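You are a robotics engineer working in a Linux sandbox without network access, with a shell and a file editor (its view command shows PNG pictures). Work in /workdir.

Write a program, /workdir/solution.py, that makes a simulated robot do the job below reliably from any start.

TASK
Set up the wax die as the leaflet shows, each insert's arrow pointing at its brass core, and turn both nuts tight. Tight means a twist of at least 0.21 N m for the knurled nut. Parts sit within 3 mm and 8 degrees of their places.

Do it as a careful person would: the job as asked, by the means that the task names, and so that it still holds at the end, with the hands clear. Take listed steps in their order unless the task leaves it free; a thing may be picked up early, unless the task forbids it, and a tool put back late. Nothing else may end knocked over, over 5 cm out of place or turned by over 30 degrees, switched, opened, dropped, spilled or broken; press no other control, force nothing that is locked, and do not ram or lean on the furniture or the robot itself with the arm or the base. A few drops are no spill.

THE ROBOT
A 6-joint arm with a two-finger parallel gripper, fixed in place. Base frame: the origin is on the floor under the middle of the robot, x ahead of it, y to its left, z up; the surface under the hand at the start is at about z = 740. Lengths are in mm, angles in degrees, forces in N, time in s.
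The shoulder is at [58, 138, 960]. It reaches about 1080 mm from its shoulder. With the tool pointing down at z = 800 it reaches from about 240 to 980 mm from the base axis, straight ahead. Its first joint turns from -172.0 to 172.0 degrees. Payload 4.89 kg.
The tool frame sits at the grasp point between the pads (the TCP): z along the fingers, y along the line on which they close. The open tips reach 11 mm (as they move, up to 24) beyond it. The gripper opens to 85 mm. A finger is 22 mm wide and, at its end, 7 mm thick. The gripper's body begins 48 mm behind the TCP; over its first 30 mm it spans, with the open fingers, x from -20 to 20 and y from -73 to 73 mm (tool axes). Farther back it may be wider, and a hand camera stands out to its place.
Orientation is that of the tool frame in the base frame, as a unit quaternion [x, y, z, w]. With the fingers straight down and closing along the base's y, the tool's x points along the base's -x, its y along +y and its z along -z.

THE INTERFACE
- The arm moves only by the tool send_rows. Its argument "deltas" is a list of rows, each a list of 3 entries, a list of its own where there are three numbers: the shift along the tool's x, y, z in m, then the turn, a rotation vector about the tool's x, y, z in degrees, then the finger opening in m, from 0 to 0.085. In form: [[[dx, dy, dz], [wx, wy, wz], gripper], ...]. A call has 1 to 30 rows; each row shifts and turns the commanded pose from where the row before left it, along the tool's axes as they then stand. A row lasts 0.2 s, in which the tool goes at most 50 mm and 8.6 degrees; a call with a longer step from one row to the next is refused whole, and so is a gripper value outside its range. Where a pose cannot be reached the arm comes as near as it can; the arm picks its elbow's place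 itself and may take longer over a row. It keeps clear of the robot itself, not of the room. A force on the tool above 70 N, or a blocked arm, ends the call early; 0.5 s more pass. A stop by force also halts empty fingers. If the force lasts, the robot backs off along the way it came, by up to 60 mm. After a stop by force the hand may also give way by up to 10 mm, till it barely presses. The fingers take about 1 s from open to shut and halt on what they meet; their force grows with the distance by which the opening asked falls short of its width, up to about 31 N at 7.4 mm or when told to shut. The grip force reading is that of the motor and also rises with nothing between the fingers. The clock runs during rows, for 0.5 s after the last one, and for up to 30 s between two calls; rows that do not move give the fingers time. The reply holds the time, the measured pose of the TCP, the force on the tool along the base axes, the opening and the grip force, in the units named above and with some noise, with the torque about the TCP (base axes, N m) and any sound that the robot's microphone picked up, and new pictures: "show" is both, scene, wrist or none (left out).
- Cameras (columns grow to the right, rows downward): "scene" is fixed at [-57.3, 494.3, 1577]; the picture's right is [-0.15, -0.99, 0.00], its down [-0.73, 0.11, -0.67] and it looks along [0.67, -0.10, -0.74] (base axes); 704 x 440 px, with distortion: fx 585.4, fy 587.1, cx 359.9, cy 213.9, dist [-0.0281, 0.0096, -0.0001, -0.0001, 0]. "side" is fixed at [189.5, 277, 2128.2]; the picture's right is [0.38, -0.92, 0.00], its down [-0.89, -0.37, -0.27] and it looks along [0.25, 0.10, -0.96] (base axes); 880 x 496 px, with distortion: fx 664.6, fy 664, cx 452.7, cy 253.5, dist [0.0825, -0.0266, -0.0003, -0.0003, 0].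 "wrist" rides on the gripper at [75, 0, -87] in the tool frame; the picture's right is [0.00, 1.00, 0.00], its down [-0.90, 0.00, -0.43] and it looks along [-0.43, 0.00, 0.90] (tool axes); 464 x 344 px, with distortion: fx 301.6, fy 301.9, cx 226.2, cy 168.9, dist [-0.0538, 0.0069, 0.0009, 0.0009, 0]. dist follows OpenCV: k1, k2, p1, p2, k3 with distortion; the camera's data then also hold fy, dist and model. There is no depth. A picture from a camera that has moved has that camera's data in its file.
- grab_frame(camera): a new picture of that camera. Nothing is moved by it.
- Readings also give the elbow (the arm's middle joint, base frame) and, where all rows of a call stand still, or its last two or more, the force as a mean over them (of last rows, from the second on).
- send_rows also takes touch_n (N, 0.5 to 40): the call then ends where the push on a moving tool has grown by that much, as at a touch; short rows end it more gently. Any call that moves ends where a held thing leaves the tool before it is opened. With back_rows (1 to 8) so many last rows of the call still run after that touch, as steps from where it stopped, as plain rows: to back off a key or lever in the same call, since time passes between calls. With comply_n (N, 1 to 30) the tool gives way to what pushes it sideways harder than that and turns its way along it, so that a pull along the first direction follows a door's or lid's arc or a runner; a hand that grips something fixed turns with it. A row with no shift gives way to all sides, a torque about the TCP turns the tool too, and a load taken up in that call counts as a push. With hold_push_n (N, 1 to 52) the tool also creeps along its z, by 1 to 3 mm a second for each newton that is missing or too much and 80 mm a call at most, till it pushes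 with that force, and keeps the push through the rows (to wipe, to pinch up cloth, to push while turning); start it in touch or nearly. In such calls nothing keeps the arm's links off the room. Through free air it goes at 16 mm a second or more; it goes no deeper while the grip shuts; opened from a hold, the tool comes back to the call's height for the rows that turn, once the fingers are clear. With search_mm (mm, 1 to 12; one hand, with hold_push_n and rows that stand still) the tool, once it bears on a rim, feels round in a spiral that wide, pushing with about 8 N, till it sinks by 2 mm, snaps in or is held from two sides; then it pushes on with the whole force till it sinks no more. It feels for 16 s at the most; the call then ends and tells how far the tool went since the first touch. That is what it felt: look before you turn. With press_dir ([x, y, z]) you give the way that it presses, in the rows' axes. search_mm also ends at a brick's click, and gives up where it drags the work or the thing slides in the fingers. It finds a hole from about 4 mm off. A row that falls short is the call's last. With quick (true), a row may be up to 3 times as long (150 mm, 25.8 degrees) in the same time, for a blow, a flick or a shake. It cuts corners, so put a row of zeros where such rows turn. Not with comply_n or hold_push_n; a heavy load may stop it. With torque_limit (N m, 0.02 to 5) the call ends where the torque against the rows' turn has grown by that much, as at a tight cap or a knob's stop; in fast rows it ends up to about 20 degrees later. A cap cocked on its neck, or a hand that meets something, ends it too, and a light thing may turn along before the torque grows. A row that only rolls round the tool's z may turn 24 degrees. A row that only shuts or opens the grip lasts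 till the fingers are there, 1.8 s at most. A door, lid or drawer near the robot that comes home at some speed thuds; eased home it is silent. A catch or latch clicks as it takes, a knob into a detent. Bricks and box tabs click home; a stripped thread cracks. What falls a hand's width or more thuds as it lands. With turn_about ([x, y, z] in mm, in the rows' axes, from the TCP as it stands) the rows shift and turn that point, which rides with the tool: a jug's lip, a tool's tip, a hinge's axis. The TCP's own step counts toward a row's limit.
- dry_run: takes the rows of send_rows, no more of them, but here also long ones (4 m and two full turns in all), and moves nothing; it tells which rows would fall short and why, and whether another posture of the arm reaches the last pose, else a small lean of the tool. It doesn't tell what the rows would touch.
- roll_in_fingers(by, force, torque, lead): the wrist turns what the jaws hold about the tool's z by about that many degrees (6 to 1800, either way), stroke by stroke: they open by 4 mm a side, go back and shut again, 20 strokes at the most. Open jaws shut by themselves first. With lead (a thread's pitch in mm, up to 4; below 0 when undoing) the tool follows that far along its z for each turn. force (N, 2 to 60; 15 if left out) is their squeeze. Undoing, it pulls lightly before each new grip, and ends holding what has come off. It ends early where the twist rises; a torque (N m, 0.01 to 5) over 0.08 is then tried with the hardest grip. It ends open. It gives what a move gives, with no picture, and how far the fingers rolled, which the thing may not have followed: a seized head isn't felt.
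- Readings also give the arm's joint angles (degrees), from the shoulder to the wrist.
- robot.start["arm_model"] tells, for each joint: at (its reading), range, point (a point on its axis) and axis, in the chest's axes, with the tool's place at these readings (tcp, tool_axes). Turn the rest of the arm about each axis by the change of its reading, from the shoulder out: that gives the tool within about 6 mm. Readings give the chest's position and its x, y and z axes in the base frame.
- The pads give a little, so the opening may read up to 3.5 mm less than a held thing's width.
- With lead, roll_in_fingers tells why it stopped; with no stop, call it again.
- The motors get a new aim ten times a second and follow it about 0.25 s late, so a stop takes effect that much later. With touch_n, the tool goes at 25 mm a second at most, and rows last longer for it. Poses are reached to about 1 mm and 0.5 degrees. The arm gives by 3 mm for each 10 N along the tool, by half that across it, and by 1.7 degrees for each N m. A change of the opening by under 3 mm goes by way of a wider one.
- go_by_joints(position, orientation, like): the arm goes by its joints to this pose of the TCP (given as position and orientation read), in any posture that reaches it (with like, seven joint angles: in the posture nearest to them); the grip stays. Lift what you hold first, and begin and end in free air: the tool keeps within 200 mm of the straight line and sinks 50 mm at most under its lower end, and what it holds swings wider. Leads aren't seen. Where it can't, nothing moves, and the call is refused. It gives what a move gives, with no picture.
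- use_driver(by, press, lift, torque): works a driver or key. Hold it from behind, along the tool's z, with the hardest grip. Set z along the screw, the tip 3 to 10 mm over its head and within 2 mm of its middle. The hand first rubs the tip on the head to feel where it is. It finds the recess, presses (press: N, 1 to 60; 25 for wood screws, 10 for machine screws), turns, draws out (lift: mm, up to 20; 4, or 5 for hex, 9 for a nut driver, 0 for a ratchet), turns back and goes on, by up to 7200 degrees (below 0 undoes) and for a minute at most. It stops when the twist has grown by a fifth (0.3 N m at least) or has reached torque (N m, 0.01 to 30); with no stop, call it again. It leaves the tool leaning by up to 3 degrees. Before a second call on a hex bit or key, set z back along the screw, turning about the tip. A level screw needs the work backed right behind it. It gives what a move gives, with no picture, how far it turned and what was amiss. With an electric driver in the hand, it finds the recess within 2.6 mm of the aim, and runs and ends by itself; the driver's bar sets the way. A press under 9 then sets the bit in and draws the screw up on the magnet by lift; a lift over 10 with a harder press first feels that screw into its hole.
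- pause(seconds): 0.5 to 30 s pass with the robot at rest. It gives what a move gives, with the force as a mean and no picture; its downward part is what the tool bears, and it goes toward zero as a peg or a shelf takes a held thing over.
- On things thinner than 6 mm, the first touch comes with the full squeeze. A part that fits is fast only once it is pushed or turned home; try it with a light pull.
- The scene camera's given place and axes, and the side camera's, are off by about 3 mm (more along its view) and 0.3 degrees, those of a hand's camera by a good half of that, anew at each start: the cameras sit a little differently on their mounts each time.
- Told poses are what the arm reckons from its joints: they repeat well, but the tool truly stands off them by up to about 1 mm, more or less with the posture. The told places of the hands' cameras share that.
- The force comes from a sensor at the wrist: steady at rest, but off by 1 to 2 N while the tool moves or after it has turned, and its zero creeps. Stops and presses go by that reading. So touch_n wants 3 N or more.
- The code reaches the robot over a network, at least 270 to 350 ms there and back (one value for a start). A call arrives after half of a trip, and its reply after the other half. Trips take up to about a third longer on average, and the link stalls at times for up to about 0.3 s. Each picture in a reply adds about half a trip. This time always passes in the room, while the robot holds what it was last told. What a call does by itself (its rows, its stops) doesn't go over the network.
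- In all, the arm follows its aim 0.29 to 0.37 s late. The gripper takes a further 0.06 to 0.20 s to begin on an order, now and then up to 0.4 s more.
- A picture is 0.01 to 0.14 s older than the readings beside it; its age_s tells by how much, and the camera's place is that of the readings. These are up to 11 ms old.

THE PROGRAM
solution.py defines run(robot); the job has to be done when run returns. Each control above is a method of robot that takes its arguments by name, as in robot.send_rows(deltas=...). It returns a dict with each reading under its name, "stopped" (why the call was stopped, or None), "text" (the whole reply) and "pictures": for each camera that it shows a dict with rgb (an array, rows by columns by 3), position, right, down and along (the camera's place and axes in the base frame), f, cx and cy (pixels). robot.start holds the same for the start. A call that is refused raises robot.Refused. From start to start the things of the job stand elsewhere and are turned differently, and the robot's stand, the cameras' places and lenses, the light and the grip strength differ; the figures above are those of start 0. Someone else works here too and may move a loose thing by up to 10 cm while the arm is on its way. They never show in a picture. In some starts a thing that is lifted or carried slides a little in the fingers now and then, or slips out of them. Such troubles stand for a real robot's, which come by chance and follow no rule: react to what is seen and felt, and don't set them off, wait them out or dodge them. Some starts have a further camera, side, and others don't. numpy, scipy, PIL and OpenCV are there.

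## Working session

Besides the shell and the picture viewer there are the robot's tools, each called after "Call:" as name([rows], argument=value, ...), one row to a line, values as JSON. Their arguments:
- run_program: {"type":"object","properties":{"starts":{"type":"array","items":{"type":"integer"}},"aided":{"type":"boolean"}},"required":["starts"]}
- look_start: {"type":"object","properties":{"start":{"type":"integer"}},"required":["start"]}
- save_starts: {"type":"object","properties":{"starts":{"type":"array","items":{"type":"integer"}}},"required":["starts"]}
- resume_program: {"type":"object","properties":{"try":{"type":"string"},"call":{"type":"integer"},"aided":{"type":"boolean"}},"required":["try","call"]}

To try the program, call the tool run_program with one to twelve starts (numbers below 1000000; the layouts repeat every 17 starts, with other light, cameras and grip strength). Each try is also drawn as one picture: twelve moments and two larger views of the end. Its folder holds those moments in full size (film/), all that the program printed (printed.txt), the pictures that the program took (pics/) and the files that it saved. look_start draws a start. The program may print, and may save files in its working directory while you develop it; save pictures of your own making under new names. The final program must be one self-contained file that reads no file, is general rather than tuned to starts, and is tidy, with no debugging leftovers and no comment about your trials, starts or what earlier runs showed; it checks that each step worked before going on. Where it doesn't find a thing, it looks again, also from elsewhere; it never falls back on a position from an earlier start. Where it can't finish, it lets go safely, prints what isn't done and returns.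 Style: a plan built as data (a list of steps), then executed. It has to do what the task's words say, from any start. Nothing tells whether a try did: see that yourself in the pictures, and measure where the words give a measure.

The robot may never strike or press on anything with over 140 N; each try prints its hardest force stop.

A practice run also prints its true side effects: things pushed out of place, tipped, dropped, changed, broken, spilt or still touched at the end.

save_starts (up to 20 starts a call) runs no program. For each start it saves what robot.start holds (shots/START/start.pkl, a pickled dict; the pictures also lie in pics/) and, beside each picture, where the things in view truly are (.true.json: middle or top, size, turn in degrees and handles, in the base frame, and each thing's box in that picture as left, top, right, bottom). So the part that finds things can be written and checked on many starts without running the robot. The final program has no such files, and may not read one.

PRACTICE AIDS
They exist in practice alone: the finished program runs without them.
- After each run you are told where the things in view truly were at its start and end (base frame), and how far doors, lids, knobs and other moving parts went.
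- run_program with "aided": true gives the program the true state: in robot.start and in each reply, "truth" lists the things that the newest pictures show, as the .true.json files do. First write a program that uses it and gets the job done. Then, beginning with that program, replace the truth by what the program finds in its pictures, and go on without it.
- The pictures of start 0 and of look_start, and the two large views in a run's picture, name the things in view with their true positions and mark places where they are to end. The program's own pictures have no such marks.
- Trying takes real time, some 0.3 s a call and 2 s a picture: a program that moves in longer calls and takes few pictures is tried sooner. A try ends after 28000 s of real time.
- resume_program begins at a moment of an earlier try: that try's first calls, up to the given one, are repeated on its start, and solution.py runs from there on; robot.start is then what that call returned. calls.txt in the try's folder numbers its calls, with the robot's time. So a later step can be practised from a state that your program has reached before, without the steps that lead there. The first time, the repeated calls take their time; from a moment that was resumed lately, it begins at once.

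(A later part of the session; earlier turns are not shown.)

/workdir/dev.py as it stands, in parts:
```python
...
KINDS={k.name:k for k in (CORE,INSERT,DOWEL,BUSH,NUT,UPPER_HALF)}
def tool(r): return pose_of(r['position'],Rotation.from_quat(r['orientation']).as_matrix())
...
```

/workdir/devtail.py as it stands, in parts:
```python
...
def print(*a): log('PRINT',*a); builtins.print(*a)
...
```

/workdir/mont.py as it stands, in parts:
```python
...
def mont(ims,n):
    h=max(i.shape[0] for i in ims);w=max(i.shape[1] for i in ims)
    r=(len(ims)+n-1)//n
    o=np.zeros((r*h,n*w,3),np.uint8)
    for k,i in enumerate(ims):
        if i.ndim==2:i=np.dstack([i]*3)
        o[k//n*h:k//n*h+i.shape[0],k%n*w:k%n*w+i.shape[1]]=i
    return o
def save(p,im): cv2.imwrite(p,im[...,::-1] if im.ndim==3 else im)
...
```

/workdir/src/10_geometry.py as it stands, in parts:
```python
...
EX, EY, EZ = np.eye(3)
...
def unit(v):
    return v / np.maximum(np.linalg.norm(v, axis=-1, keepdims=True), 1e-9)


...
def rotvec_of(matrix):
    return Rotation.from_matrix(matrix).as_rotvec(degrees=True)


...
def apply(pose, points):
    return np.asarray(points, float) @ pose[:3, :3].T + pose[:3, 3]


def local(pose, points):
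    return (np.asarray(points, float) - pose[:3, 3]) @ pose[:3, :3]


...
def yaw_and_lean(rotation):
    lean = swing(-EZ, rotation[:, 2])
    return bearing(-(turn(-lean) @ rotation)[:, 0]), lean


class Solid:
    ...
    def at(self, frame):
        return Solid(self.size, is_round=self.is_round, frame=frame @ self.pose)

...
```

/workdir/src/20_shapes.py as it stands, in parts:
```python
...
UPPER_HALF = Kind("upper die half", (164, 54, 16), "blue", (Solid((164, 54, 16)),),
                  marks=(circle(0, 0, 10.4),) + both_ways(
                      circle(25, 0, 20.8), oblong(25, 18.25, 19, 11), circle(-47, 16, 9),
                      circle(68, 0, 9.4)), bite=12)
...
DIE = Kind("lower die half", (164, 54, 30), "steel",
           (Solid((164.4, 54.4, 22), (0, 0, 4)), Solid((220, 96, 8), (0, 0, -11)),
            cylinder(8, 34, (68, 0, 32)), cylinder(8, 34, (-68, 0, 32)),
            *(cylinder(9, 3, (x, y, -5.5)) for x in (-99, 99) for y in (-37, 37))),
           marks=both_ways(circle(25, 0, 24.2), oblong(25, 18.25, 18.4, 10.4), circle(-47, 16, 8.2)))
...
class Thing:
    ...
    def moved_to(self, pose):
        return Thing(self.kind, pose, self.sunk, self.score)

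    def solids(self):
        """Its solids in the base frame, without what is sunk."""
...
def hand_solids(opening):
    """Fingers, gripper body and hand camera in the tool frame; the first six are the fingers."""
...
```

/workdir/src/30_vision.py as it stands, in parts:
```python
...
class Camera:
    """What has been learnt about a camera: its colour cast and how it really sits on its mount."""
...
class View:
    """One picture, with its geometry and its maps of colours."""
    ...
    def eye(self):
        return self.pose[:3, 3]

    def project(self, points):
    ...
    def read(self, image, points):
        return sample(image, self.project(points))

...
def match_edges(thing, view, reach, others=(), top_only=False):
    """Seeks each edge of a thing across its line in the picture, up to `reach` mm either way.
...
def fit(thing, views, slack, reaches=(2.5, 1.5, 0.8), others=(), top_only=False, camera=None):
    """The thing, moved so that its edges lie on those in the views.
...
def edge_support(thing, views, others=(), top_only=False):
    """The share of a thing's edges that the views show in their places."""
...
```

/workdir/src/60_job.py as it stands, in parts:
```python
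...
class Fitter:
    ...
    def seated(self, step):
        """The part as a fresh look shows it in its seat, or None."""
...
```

View /workdir/start0/pics/000_scene.png

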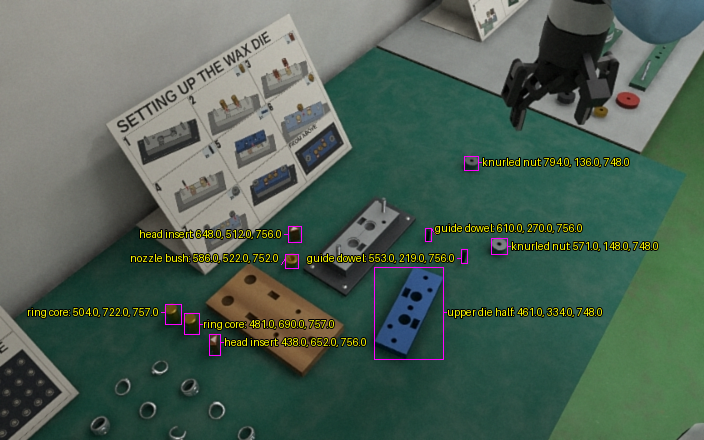

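View /workdir/runs/009_start0/film.png

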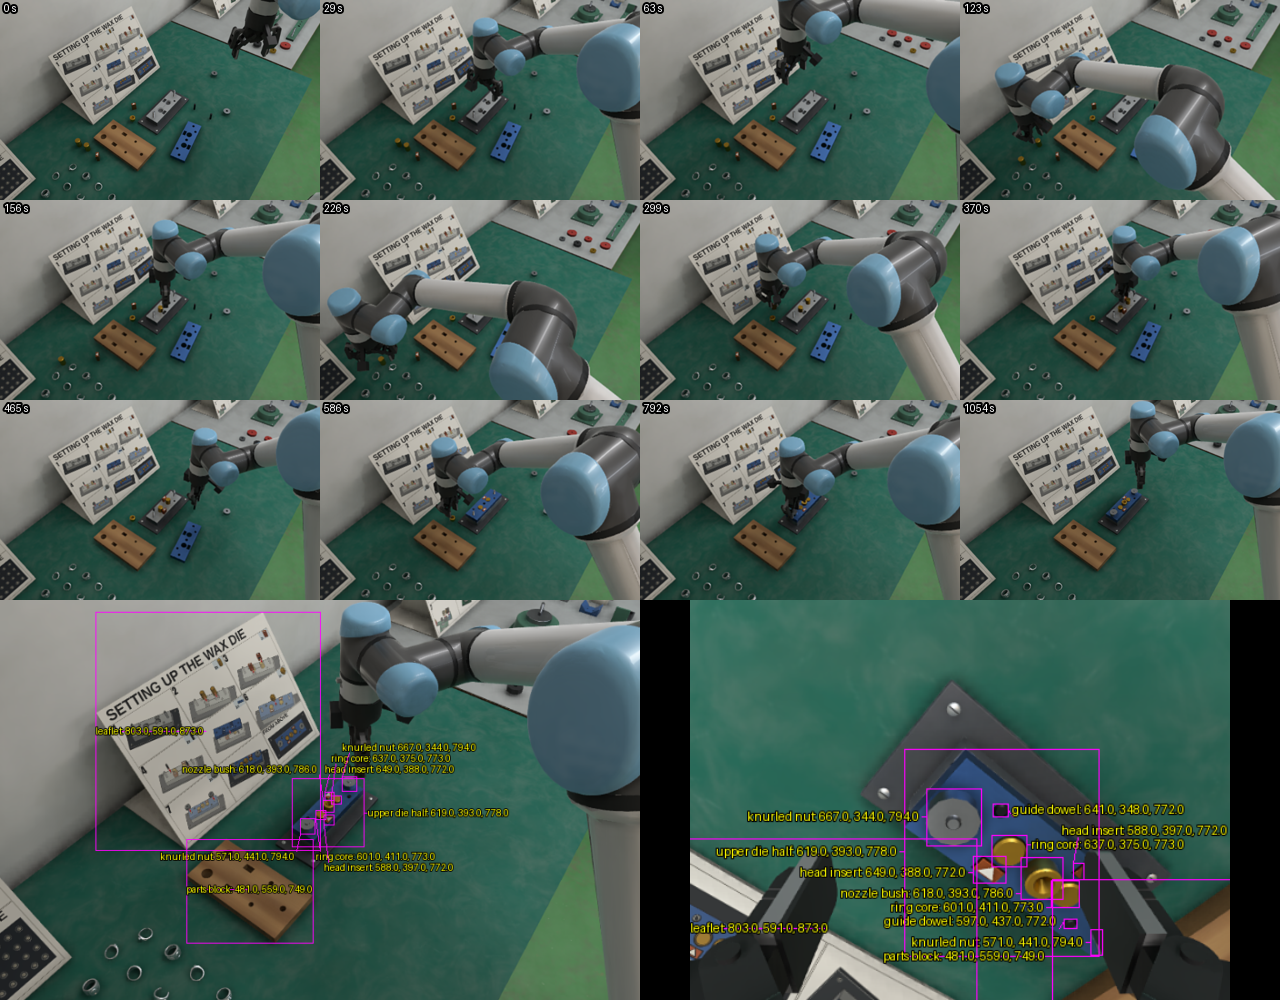

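```bash
cd /workdir && cat mont.py; cat t6.py; cat > rec.py <<'E'
from dev import *
def load(path):
    D=pickle.load(open(path+'/rec.pkl','rb')); cam=Camera(D['cast'],D['mount']); V=[]
    for r in D['rec']:
        T=r['told']
        pic=dict(rgb=cv2.imdecode(r['rgb'],1),right=T[:3,0],down=T[:3,1],along=T[:3,2],position=T[:3,3],f=r['focus'][0],fy=r['focus'][1],cx=r['centre'][0],cy=r['centre'][1],dist=r['dist'])
        v=View(pic,cam,[s.at(r['tool']) for s in hand_solids(r['opening'])[:6]]); v.r=r; V.append(v)
    return D,V
def thing(d): return Thing(KINDS[d[0]],d[1],d[2],d[3])
E
python3 -c "
from rec import *
D,V=load('runs/009_start0')
print(len(V))
S=[v for v in V if 'seated' in v.r['who']]
print([ (i,v.r['who'][-2:]) for i,v in enumerate(V)][:40])
save('v/seated.png',mont([v.rgb for v in S[::2]+S[-1:]+S[7:8]],4))
"
```

```text
import pickle,numpy as np,cv2,sys
def mont(ims,n):
    h=max(i.shape[0] for i in ims);w=max(i.shape[1] for i in ims)
    r=(len(ims)+n-1)//n
    o=np.zeros((r*h,n*w,3),np.uint8)
    for k,i in enumerate(ims):
        if i.ndim==2:i=np.dstack([i]*3)
        o[k//n*h:k//n*h+i.shape[0],k%n*w:k%n*w+i.shape[1]]=i
    return o
def save(p,im): cv2.imwrite(p,im[...,::-1] if im.ndim==3 else im)
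if __name__=='__main__':
    D=[pickle.load(open(f'shots/{s}/start.pkl','rb')) for s in range(17)]
    for j in range(3):
        ims=[]
        for s in range(j*6,min(17,j*6+6)):
            im=D[s]['pictures']['scene']['rgb'].copy(); cv2.putText(im,str(s),(5,25),0,1,(255,255,0),2); ims.append(im)
        save(f'v/scene{j}.png',mont(ims,2))
    for s,d in enumerate(D): print(s,d['position'],d['joint angles'],d['chest position'],list(d['pictures']),d['pictures']['scene']['position'],d['pictures']['wrist']['f'],d['pictures']['wrist']['rgb'].shape,d['pictures']['scene']['rgb'].shape)
from dev import *
ims=[]
for fn in sorted(glob.glob('data/*.pkl')):
    D=pickle.load(open(fn,'rb')); t0=time.time(); cam,die,sc=calib(D)
    sv=[mk(r,cam) for r in D['survey']]
    bs,bp=find_pattern(sv,BLOCK_PATTERN,range(0,180,4),die.middle,500)
    bv=[v for v in sv if v.read(v.free,bp[:3,3])>.5]
    block=fit(Thing(BLOCK,shifted(bp,9*EZ)),bv,(5,5,.5,.1,.1,3),(5,3,2),top_only=True)
    ls,lp=find_pattern(sv,LEAFLET_PATTERN,range(-65,-25,1),die.middle,500)
    print(fn,round(sc,2),die.middle,cam.mount,'block',round(bs,2),block.middle,'leaf',round(ls,2),apply(lp,(0,96,0))[:2],round(bearing(lp[:3,0])),round(time.time()-t0,1))
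    out=[]
    for t,V in D['parts']:
        k=KINDS[t['name']]; vs=[mk(r,cam) for r in (V[0],V[2])]; g=np.array(t['centre'])+[6,-8,0]
        fl=[(740,0)]
        if die.solids()[1].distance(g)<35: fl.append((748,0))
        if block.solids()[0].distance(g)<35: fl+=[(746,12),(758,0)]
        oth=die.solids()+block.solids()
        th=recognise(k,g,vs,fl,oth); e=th.middle-t['centre']
        s=f"{k.name.split()[-1]} {th.score:.2f}"
        if np.abs(e).max()>1.6 or th.tilt>3: s+=f" ERR{e} t{th.tilt:.0f}"
        if k is INSERT: s+=f" y{wrap(bearing(th.pose[:3,0])-t['yaw']):.0f}"
        if k in(CORE,BUSH): s+=f"/{recognise(BUSH if k is CORE else CORE,g,vs,fl,oth).score:.2f}"
        out.append(s)
        if th.score<.62 or th.tilt>3: ims+=[overlay(th,v,80,2,oth) for v in vs]
    print('   ',', '.join(out),round(time.time()-t0,1))
save('v/a.png',mont(ims[:40],10))
86
[(0, ['view_from', 'look_from']), (1, ['view_from', 'look_from']), (2, ['view_from', 'look_from']), (3, ['view_from', 'look_from']), (4, ['view_from', 'look_from']), (5, ['view_from', 'look_from']), (6, ['view_from', 'look_from']), (7, ['look_at', 'look_from']), (8, ['look_at', 'look_from']), (9, ['look_at', 'look_from']), (10, ['look_at', 'look_from']), (11, ['look_at', 'look_from']), (12, ['look_at', 'look_from']), (13, ['look_at', 'look_from']), (14, ['look_at', 'look_from']), (15, ['look_at', 'look_from']), (16, ['look_at', 'look_from']), (17, ['look_at', 'look_from']), (18, ['look_at', 'look_from']), (19, ['carry_out', 'pick_up']), (20, ['bring_over', 'look_at_held']), (21, ['look_at', 'look_from']), (22, ['look_at', 'look_from']), (23, ['look_at', 'look_from']), (24, ['look_at', 'look_from']), (25, ['look_at', 'look_from']), (26, ['look_at', 'look_from']), (27, ['look_at', 'look_from']), (28, ['look_at',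 'look_from']), (29, ['look_at', 'look_from']), (30, ['look_at', 'look_from']), (31, ['look_at', 'look_from']), (32, ['look_at', 'look_from']), (33, ['look_at', 'look_from']), (34, ['carry_out', 'pick_up']), (35, ['bring_over', 'look_at_held']), (36, ['look_at', 'look_from']), (37, ['look_at', 'look_from']), (38, ['look_at', 'look_from']), (39, ['look_at', 'look_from'])]
```

```bash
cd /workdir && python3 -c "
from rec import *
D,V=load('runs/009_start0')
S=[v for v in V if 'seated' in v.r['who']]
ims=[]
for v in [S[i] for i in (4,5,6,7,12,13,16,17,19)]:
    u=v.project(D['die'][:3,3]+25*EZ)
    ims.append(cv2.resize(cv2.getRectSubPix(v.rgb,(240,170),tuple(u)),None,fx=2,fy=2,interpolation=cv2.INTER_CUBIC))
save('v/seated.png',mont(ims,3))
"
```

```text
(no output)
```

View /workdir/v/seated.png

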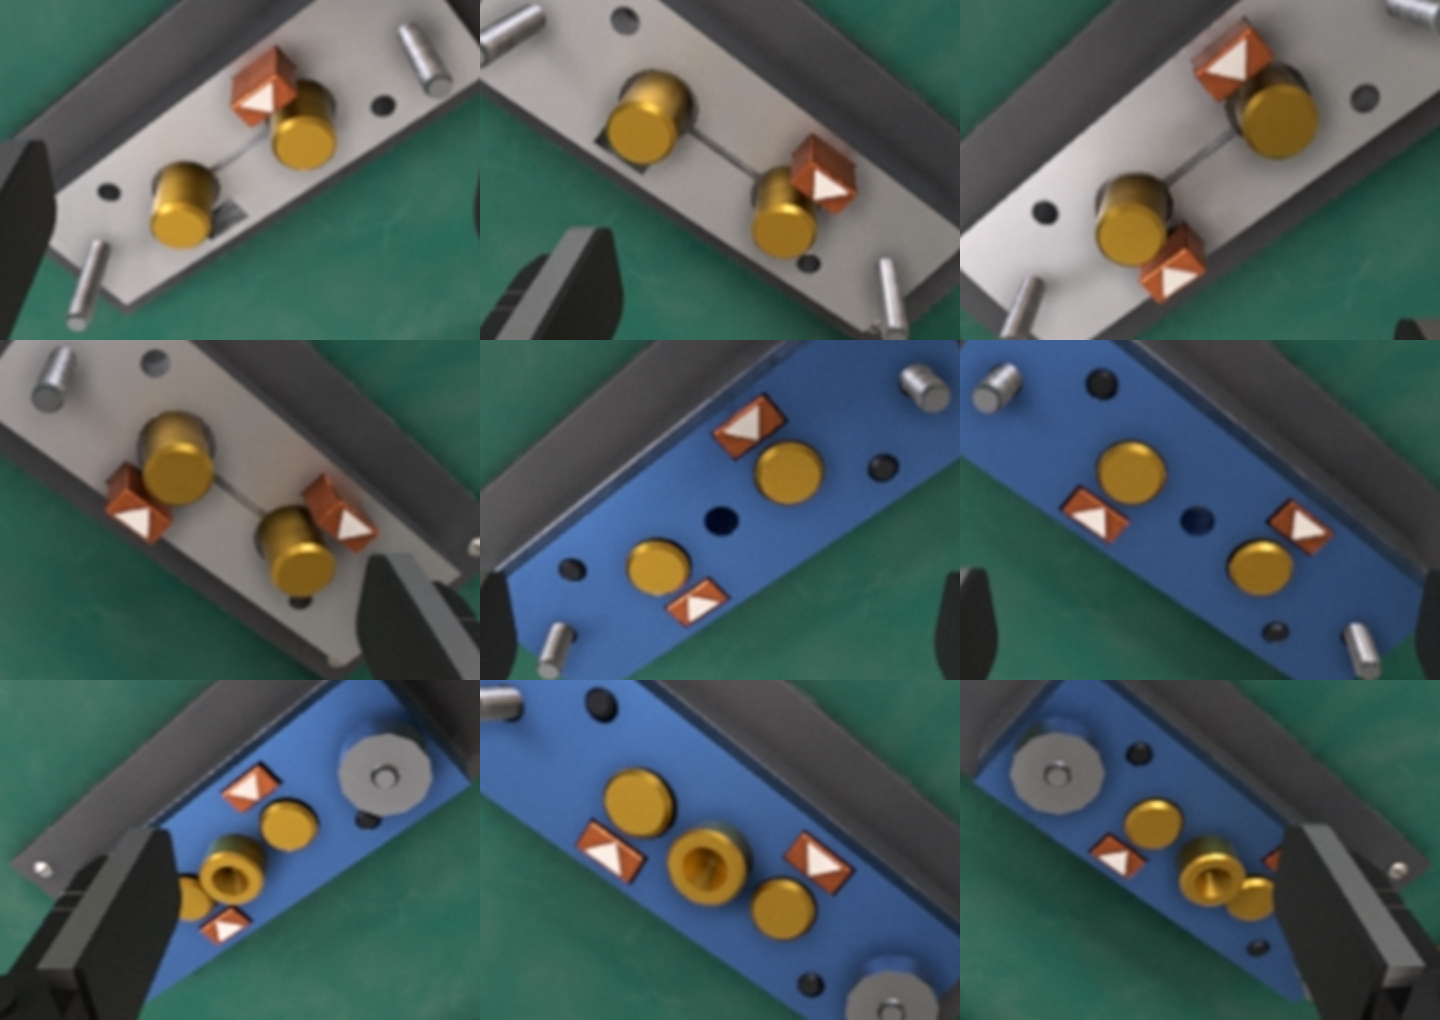

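```bash
cd /workdir && python3 -c "
from rec import *
D,V=load('runs/009_start0')
S=[v for v in V if 'look_at_held' in v.r['who']]
ims=[]
die=Thing(DIE,D['die'])
for v in S:
    h=thing(v.r['held']); h=h.moved_to(v.r['tool']@h.pose)
    fitted=[thing(t) for t in v.r['fitted']]
    ref=([t for t in fitted if t.kind is UPPER_HALF]+[die])[0]
    oth=[s for t in fitted+[h] if t is not ref for s in t.solids()]
    f=fit(ref,[v],(3,3,.1,.01,.01,.3),(3,2,1),oth,top_only=True)
    print(h.kind.name,round(yaw_and_lean(v.r['tool'][:3,:3])[0]),f.middle-ref.middle,edge_support(f,[v],oth,True).round(2), 'told cam in tool',local(v.r['tool'],v.told[:3,3]))
    im=cv2.resize(v.rgb,None,fx=1,fy=1); im=(255*(im/255.)**.7).astype(np.uint8)
    for th,c in((h,(255,0,255)),(ref,(255,255,0))):
        p,_,_,w,_=match_edges(th,v,1,oth if th is ref else ())
        for q,ww in zip(v.project(apply(th.pose,p)),w):
            if ww>0: im[int(round(q[1])),int(round(q[0]))]=c
    ims.append(im[20:300,60:400])
save('v/a.png',cv2.resize(mont([ims[i] for i in (0,3,4,5,7,8)],3),None,fx=1.5,fy=1.5))
"; grep -E '#(15[0-6]|21[89]|22[0-5]) ' runs/009_start0/log.txt | cut -c1-200
```

```text
ring core 45 [0.08 0.11 0.02] 0.97 told cam in tool [ 76.42  -0.61 -87.84]
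ring core 46 [-0.13 -0.34  0.03] 0.97 told cam in tool [ 76.45  -0.48 -87.9 ]
head insert 45 [-0.07 -0.01 -0.  ] 1.0 told cam in tool [ 76.48  -0.3  -87.92]
head insert -135 [ 0.17 -0.36  0.03] 0.99 told cam in tool [ 73.86   0.76 -87.57]
guide dowel -55 [0.06 0.02 0.01] 1.0 told cam in tool [ 74.3   -1.41 -87.94]
guide dowel 125 [-0.15 -0.1  -0.01] 0.99 told cam in tool [ 75.85   1.11 -87.6 ]
upper die half 135 [-0.59  0.58  0.  ] 0.32 told cam in tool [ 75.16   1.43 -87.74]
nozzle bush -25 [-0.2   0.1   0.02] 0.91 told cam in tool [ 75.42  -1.5  -87.83]
knurled nut 35 [-0.49  0.08  0.05] 0.87 told cam in tool [ 76.13  -0.73 -87.74]
knurled nut 35 [-0.84 -0.37  0.02] 0.88 told cam in tool [ 76.34  -0.77 -87.74]
     . #150 t409.5 send {} [553.2, 218.0, 785.0] F [-0.04, 0.71, 0.07] M [-0.09, 0.0, -0.02] o 8.2 30.5 
     . #151 t410.9 send {} [552.9, 217.8, 791.4] F [0.4, 0.6, -0.5] M [-0.1, 0.06, -0.02] o 8.2 30.8 
     . #152 t416.3 send {} [596.8, 435.6, 829.7] F [-0.5, -1.8, -0.9] M [0.31, -0.14, -0.03] o 8.2 31.2 
 held #153 [ 0.39  0.01 29.31] change [-0.01  0.01 -0.  ] [ 0.07  0.1  -0.  ] s0.00 TRUE-est [ 0.46 -1.22  0.61] tilt 1 yaw 111.0
     . #154 t418.8 send {} [596.8, 435.3, 820.0] F [-0.7, -1.9, -0.9] M [0.34, -0.18, -0.02] o 8.2 30.9 
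    #155 t421.6 send {'touch_n': 6} [596.9, 435.5, 815.1] F [0.1, 0.0, -0.9] M [0.0, 0.02, 0.0] o 8.2 30.9 stopped in row 10: touch
    #156 t429.4 send {'hold_push_n': 10, 'search_mm': 3} [596.0, 438.4, 800.5] F [0.13, 0.0, 6.55] M [0.01, 0.06, 0.0] o 8.2 30.8 the tool went since the first touch: [-1.2, 2.9, -14.6] | stopped in r
    #218 t591.5 send {'touch_n': 5} [586.0, 521.0, 777.8] F [0.1, -0.1, 0.5] M [0.0, 0.02, 0.01] o 34.0 0.0 
     . #219 t593.8 send {} [586.0, 521.0, 778.0] F [0.25, 0.35, 0.4] M [-0.06, 0.04, 0.01] o 21.8 30.9 
     . #220 t595.2 send {} [586.0, 521.0, 784.1] F [0.0, 0.5, -0.9] M [-0.08, 0.0, 0.0] o 21.8 30.8 
     . #221 t599.7 send {} [619.0, 391.9, 837.9] F [0.1, -1.5, -1.0] M [0.24, -0.04, 0.0] o 21.8 30.9 
 held #222 [-0.25 -0.01 25.81] change [-0.23 -0.01 -0.08] [ 0.    0.04 -0.  ] s0.00 TRUE-est [ 0.89 -0.76 -0.09] tilt 0 yaw 166.0
     . #223 t602.2 send {} [617.8, 391.2, 827.8] F [0.0, -0.8, -2.2] M [0.15, -0.05, -0.01] o 21.8 31.0 
    #224 t604.9 send {'touch_n': 6} [618.0, 391.4, 824.0] F [-0.5, -0.1, 0.6] M [0.0, -0.07, 0.01] o 21.8 30.6 stopped in row 9: touch
    #225 t609.8 send {'hold_push_n': 10, 'search_mm': 3} [617.6, 393.4, 811.7] F [-0.7, -0.5, 7.05] M [-0.06, 0.07, 0.0] o 21.8 30.2 the tool went since the first touch: [-0.4, 1.9, -12.0] | stopped i
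```

View /workdir/v/a.png

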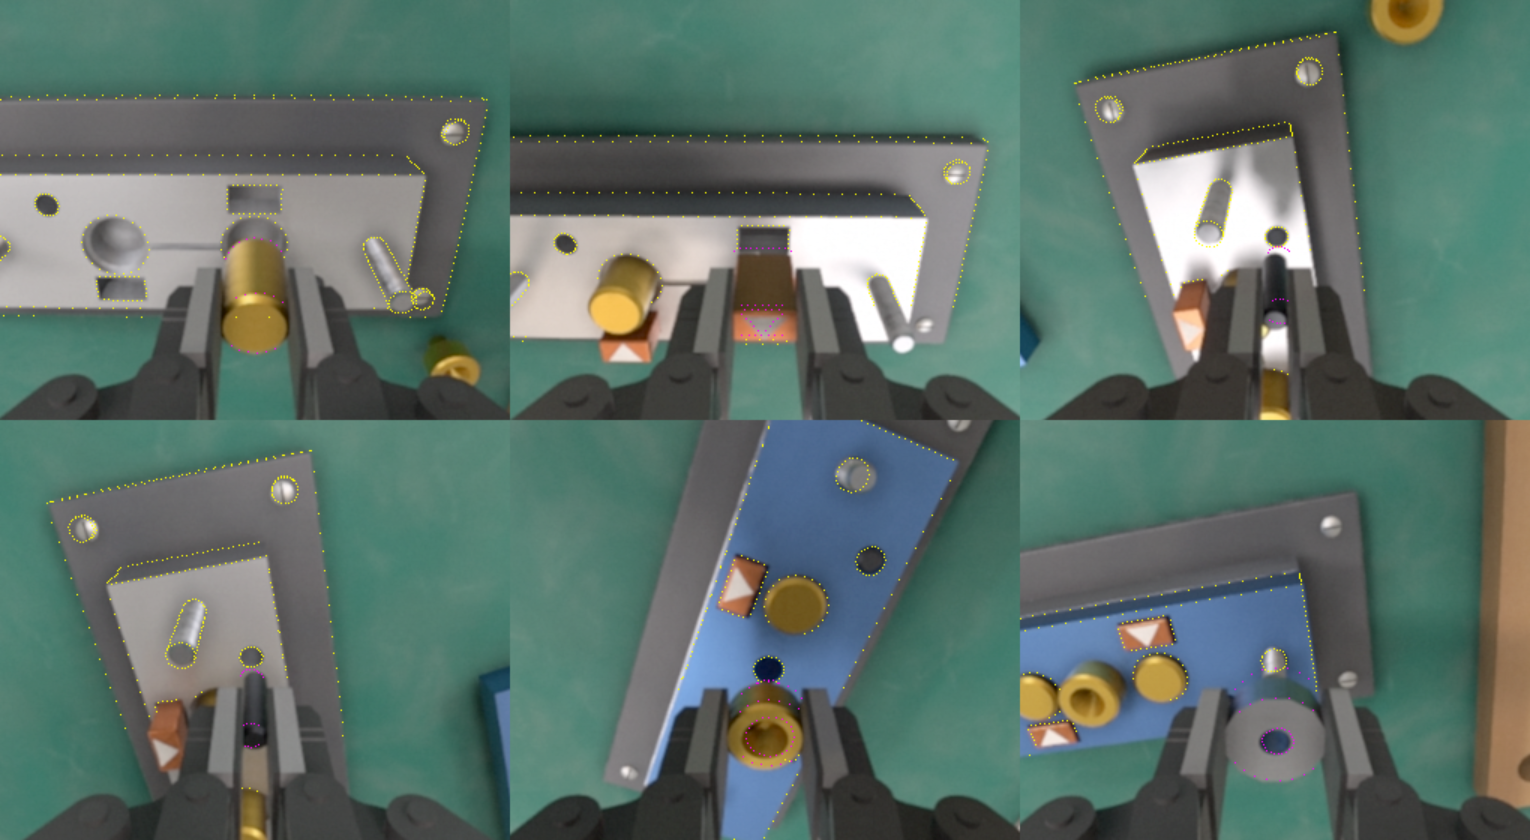

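```bash
cd /workdir && python3 -c "
from rec import *
D,V=load('runs/009_start0')
def an(T,C):
    A=np.vstack([np.c_[t[:3,:3],np.eye(3)] for t in T]); b=np.concatenate([c[:3,3]-t[:3,3]-t[:3,:3]@(75,0,-87) for t,c in zip(T,C)])
    x=np.linalg.solve(A.T@A+np.diag([.01]*3+[0]*3),A.T@b); res=(b-A@x).reshape(-1,3)
    R=np.array([rotvec_of((T[0][:3,:3].T@C[0][:3,:3]).T@t[:3,:3].T@c[:3,:3]) for t,c in zip(T,C)])
    print(x,'res',res.std(0),np.abs(res).max(0),'rot',R.mean(0),R.std(0))
an([v.r['tool'] for v in V],[v.told for v in V])
for fn in sorted(glob.glob('data/*.pkl')):
    E=pickle.load(open(fn,'rb')); R=E['calib']+E['survey']+[r for t,vs in E['parts'] for r in vs]
    an([tool(r) for r in R],[mk(r,Camera()).told for r in R])
print(R[3]['orientation'],R[3]['pictures']['wrist']['right'],R[3]['pictures']['wrist']['position'])
"
```

```text
[ 0.06 -0.   -0.23 -0.6  -1.23  0.47] res [0.17 0.16 0.16] [0.44 0.39 0.4 ] rot [ 0.   -0.01 -0.04] [0.05 0.04 0.05]
[ 0.08  0.05 -0.28  0.99  0.03  0.32] res [0.18 0.18 0.14] [0.48 0.42 0.34] rot [-0.02  0.04 -0.04] [0.04 0.05 0.04]
[ 0.15  0.03 -0.53 -0.4   1.18  0.08] res [0.17 0.17 0.18] [0.44 0.41 0.42] rot [ 0.12 -0.07  0.06] [0.05 0.05 0.04]
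[ 0.04 -0.01 -0.46 -1.29 -0.07  0.16] res [0.14 0.18 0.14] [0.45 0.45 0.27] rot [ 0.   -0.03 -0.04] [0.07 0.07 0.05]
[ 0.14 -0.04 -0.45 -1.02  0.74  0.17] res [0.17 0.17 0.14] [0.41 0.38 0.31] rot [ 0.    0.09 -0.02] [0.05 0.06 0.05]
[ 0.04 -0.02 -0.39 -0.03 -0.9   0.17] res [0.17 0.2  0.17] [0.48 0.42 0.36] rot [-0.02 -0.02 -0.02] [0.08 0.09 0.06]
[ 0.11 -0.08 -0.4   0.74 -0.66  0.15] res [0.17 0.18 0.15] [0.48 0.51 0.4 ] rot [-0.02  0.03 -0.01] [0.04 0.05 0.04]
[ 0.06  0.05 -0.26  0.46  1.11  0.36] res [0.15 0.13 0.16] [0.32 0.36 0.35] rot [-0.05 -0.06  0.07] [0.06 0.04 0.05]
[ 0.07 -0.06  0.11  0.36  0.9   0.64] res [0.19 0.19 0.16] [0.56 0.4  0.38] rot [ 0.04  0.09 -0.04] [0.04 0.05 0.05]
[ 0.1   0.02 -0.07 -0.17  0.86  0.47] res [0.19 0.16 0.16] [0.46 0.4  0.46] rot [ 0.06 -0.02 -0.02] [0.05 0.06 0.05]
[ 0.12  0.02 -0.29 -1.09  0.54  0.33] res [0.2  0.16 0.21] [0.46 0.47 0.47] rot [0.03 0.02 0.08] [0.07 0.05 0.05]
[ 0.08 -0.02 -0.2   0.87 -0.89  0.47] res [0.17 0.18 0.17] [0.42 0.45 0.4 ] rot [0.01 0.03 0.08] [0.06 0.05 0.05]
[ 0.13  0.04 -0.11  0.97  0.55  0.48] res [0.18 0.18 0.16] [0.42 0.44 0.41] rot [-0.02 -0.06 -0.  ] [0.05 0.04 0.04]
[ 0.09 -0.02 -0.37  1.18  0.57  0.26] res [0.14 0.19 0.16] [0.34 0.55 0.43] rot [-0.07  0.04  0.03] [0.07 0.07 0.05]
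[-0.384, 0.923, -0.001, 0.0] [-0.71  0.7  -0.  ] [708.9 263.9 937.5]
```

```bash
cd /workdir && grep SURVEY runs/009_start0/log.txt | cut -c1-1500; cat > t7.py <<'E'
from rec import *
D,V=load('runs/009_start0')
grid=np.stack(np.meshgrid(np.arange(-700,700,1.5),np.arange(-550,450,1.5),[0]),-1)[:,:,0]
G=apply(D['die'],grid); G[...,2]=740
vs=V[7:16]
acc=np.zeros(G.shape[:2]+(3,),np.float32); best=np.zeros(G.shape[:2])
for v in vs:
    w=v.read(v.free,G)*unit(v.eye-G)[...,2]; m=w>best; acc[m]=v.read(v.rgb,G)[m]; best=np.maximum(w,best)
im=np.ascontiguousarray(acc.astype(np.uint8))
P=local(D['die'],np.c_[D['mat'][:,0],np.zeros(len(D['mat']))])[:,:2]
cv2.polylines(im,[((P+(700,550))/1.5).astype(np.int32)],True,(255,0,255))
save('v/a.png',im[::-1])
E
python3 t7.py
```

```text
SURVEY 119s nut[570.2 146.4 748.1] t0.0 y-0.0 s0.85; half[460.3 332.9 747.9] t0.3 y145.7 s0.80; bush[585.5 520.5 752.4] t0.1 y-0.0 s0.80; nut[792.9 134.7 748.1] t0.0 y0.0 s0.77; insert[647.8 511.6 755.7] t0.0 y-80.2 s0.72; dowel[552.6 217.7 756. ] t0.1 y0.0 s0.69; core[480.4 689.  757.3] t0.1 y0.0 s0.68; core[503.  720.6 757.4] t0.0 y-0.0 s0.68; dowel[610.3 269.2 756. ] t0.0 y-0.0 s0.61; insert[437.1 651.8 755.6] t0.1 y1.6 s0.51; dowel[1099.7   86.3  746.2] t82.2 y54.9 s0.51; dowel[ 85.1 802.8 743.7] t86.9 y136.2 s0.49; dowel[372.4 916.2 742.1] t91.2 y-45.6 s0.48; dowel[1070.2   56.6  746.2] t87.6 y45.7 s0.47; nut[278.6 866.9 751.2] t80.2 y149.3 s0.44; dowel[919.8 -95.3 744.8] t85.3 y54.0 s0.43; dowel[593.1 685.4 756. ] t0.0 y0.0 s0.42 hints [('dowel', 295, 842), ('dowel', 275, 823), ('dowel', 889, -126), ('dowel', 267, 817), ('dowel', 260, 809), ('nut', 136, 793), ('nut', 333, 812), ('nut', 374, 686), ('dowel', 201, 749), ('nut', 240, 829), ('dowel', 182, 832), ('dowel', 348, 753), ('dowel', 217, 763),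 ('nut', 209, 856), ('dowel', 263, 666), ('nut', 655, 298), ('nut', 261, 660), ('nut', 239, 823), ('nut', 803, 458), ('nut', 176, 821), ('dowel', 857, -159), ('dowel', 183, 830), ('dowel', 847, -168), ('dowel', 608, 465), ('dowel', 791, -225), ('dowel', 259, 660), ('dowel', 259, 660), ('dowel', 214, 801), ('nut', 175, 754), ('dowel', 289, 603), ('nut', 809, 449), ('dowel', 259, 660), ('dowel', 373, 693), ('nut', 206, 793), ('dowel', 373, 692), ('dowel', 967, -48), ('dowel', 210
SURVEY 81s nut[570.4 146.2 748.1] t0.0 y-0.0 s0.88; half[460.1 333.2 747.6] t0.1 y145.8 s0.87; nut[793.3 134.8 747.7] t0.0 y0.0 s0.80; bush[585.5 520.7 752. ] t0.0 y-0.0 s0.78; dowel[552.9 217.9 755.4] t0.0 y-0.0 s0.73; dowel[610.3 269.6 755.3] t0.0 y0.0 s0.70; core[436.9 772.7 756.7] t0.0 y0.0 s0.67; dowel[ 54.7 834.  744.2] t88.7 y134.9 s0.57; insert[648.  511.7 755.6] t0.0 y-85.0 s0.55; dowel[1101.3   86.9  745.2] t79.9 y55.4 s0.52; insert[437.  652.1 755.5] t0.1 y0.6 s0.50; dowel[1078.5   64.2  745.6] t85.7 y46.1 s0.49; dowel[109.5 778.  743.6] t89.6 y135.5 s0.48; dowel[920.4 -94.6 745.5] t83.5 y54.3 s0.48; dowel[372.  915.3 743.2] t83.7 y147.0 s0.48 hints [('nut', 279, 867), ('dowel', 273, 823), ('dowel', 516, 446), ('dowel', 261, 809), ('dowel', 889, -126), ('nut', 333, 812), ('dowel', 267, 816), ('dowel', 289, 837), ('dowel', 517, 447), ('nut', 136, 793), ('nut', 373, 687), ('dowel', 234, 783), ('nut', 801, 459), ('dowel', 348, 753), ('dowel', 200, 746), ('dowel', 262, 668), ('dowel', 872, -143), ('nut', 208, 857), ('dowel', 259, 660), ('nut', 174, 820), ('nut', 206, 788), ('dowel', 258, 661), ('dowel', 259, 660), ('nut', 240, 824), ('nut', 261, 660), ('dowel', 1041, 26), ('dowel', 971, -45), ('dowel', 854, -161), ('dowel', 563, 494), ('dowel', 519, 449), ('nut', 168, 762), ('dowel', 352, 756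), ('dowel', 535, 464), ('dowel', 487, 646), ('dowel', 374, 694), ('dowel', 373, 693), ('dowel', 573, 467), ('dowel', 182, 832), ('dowel', 289, 778), ('dowel', 289, 778), ('dowel',
```

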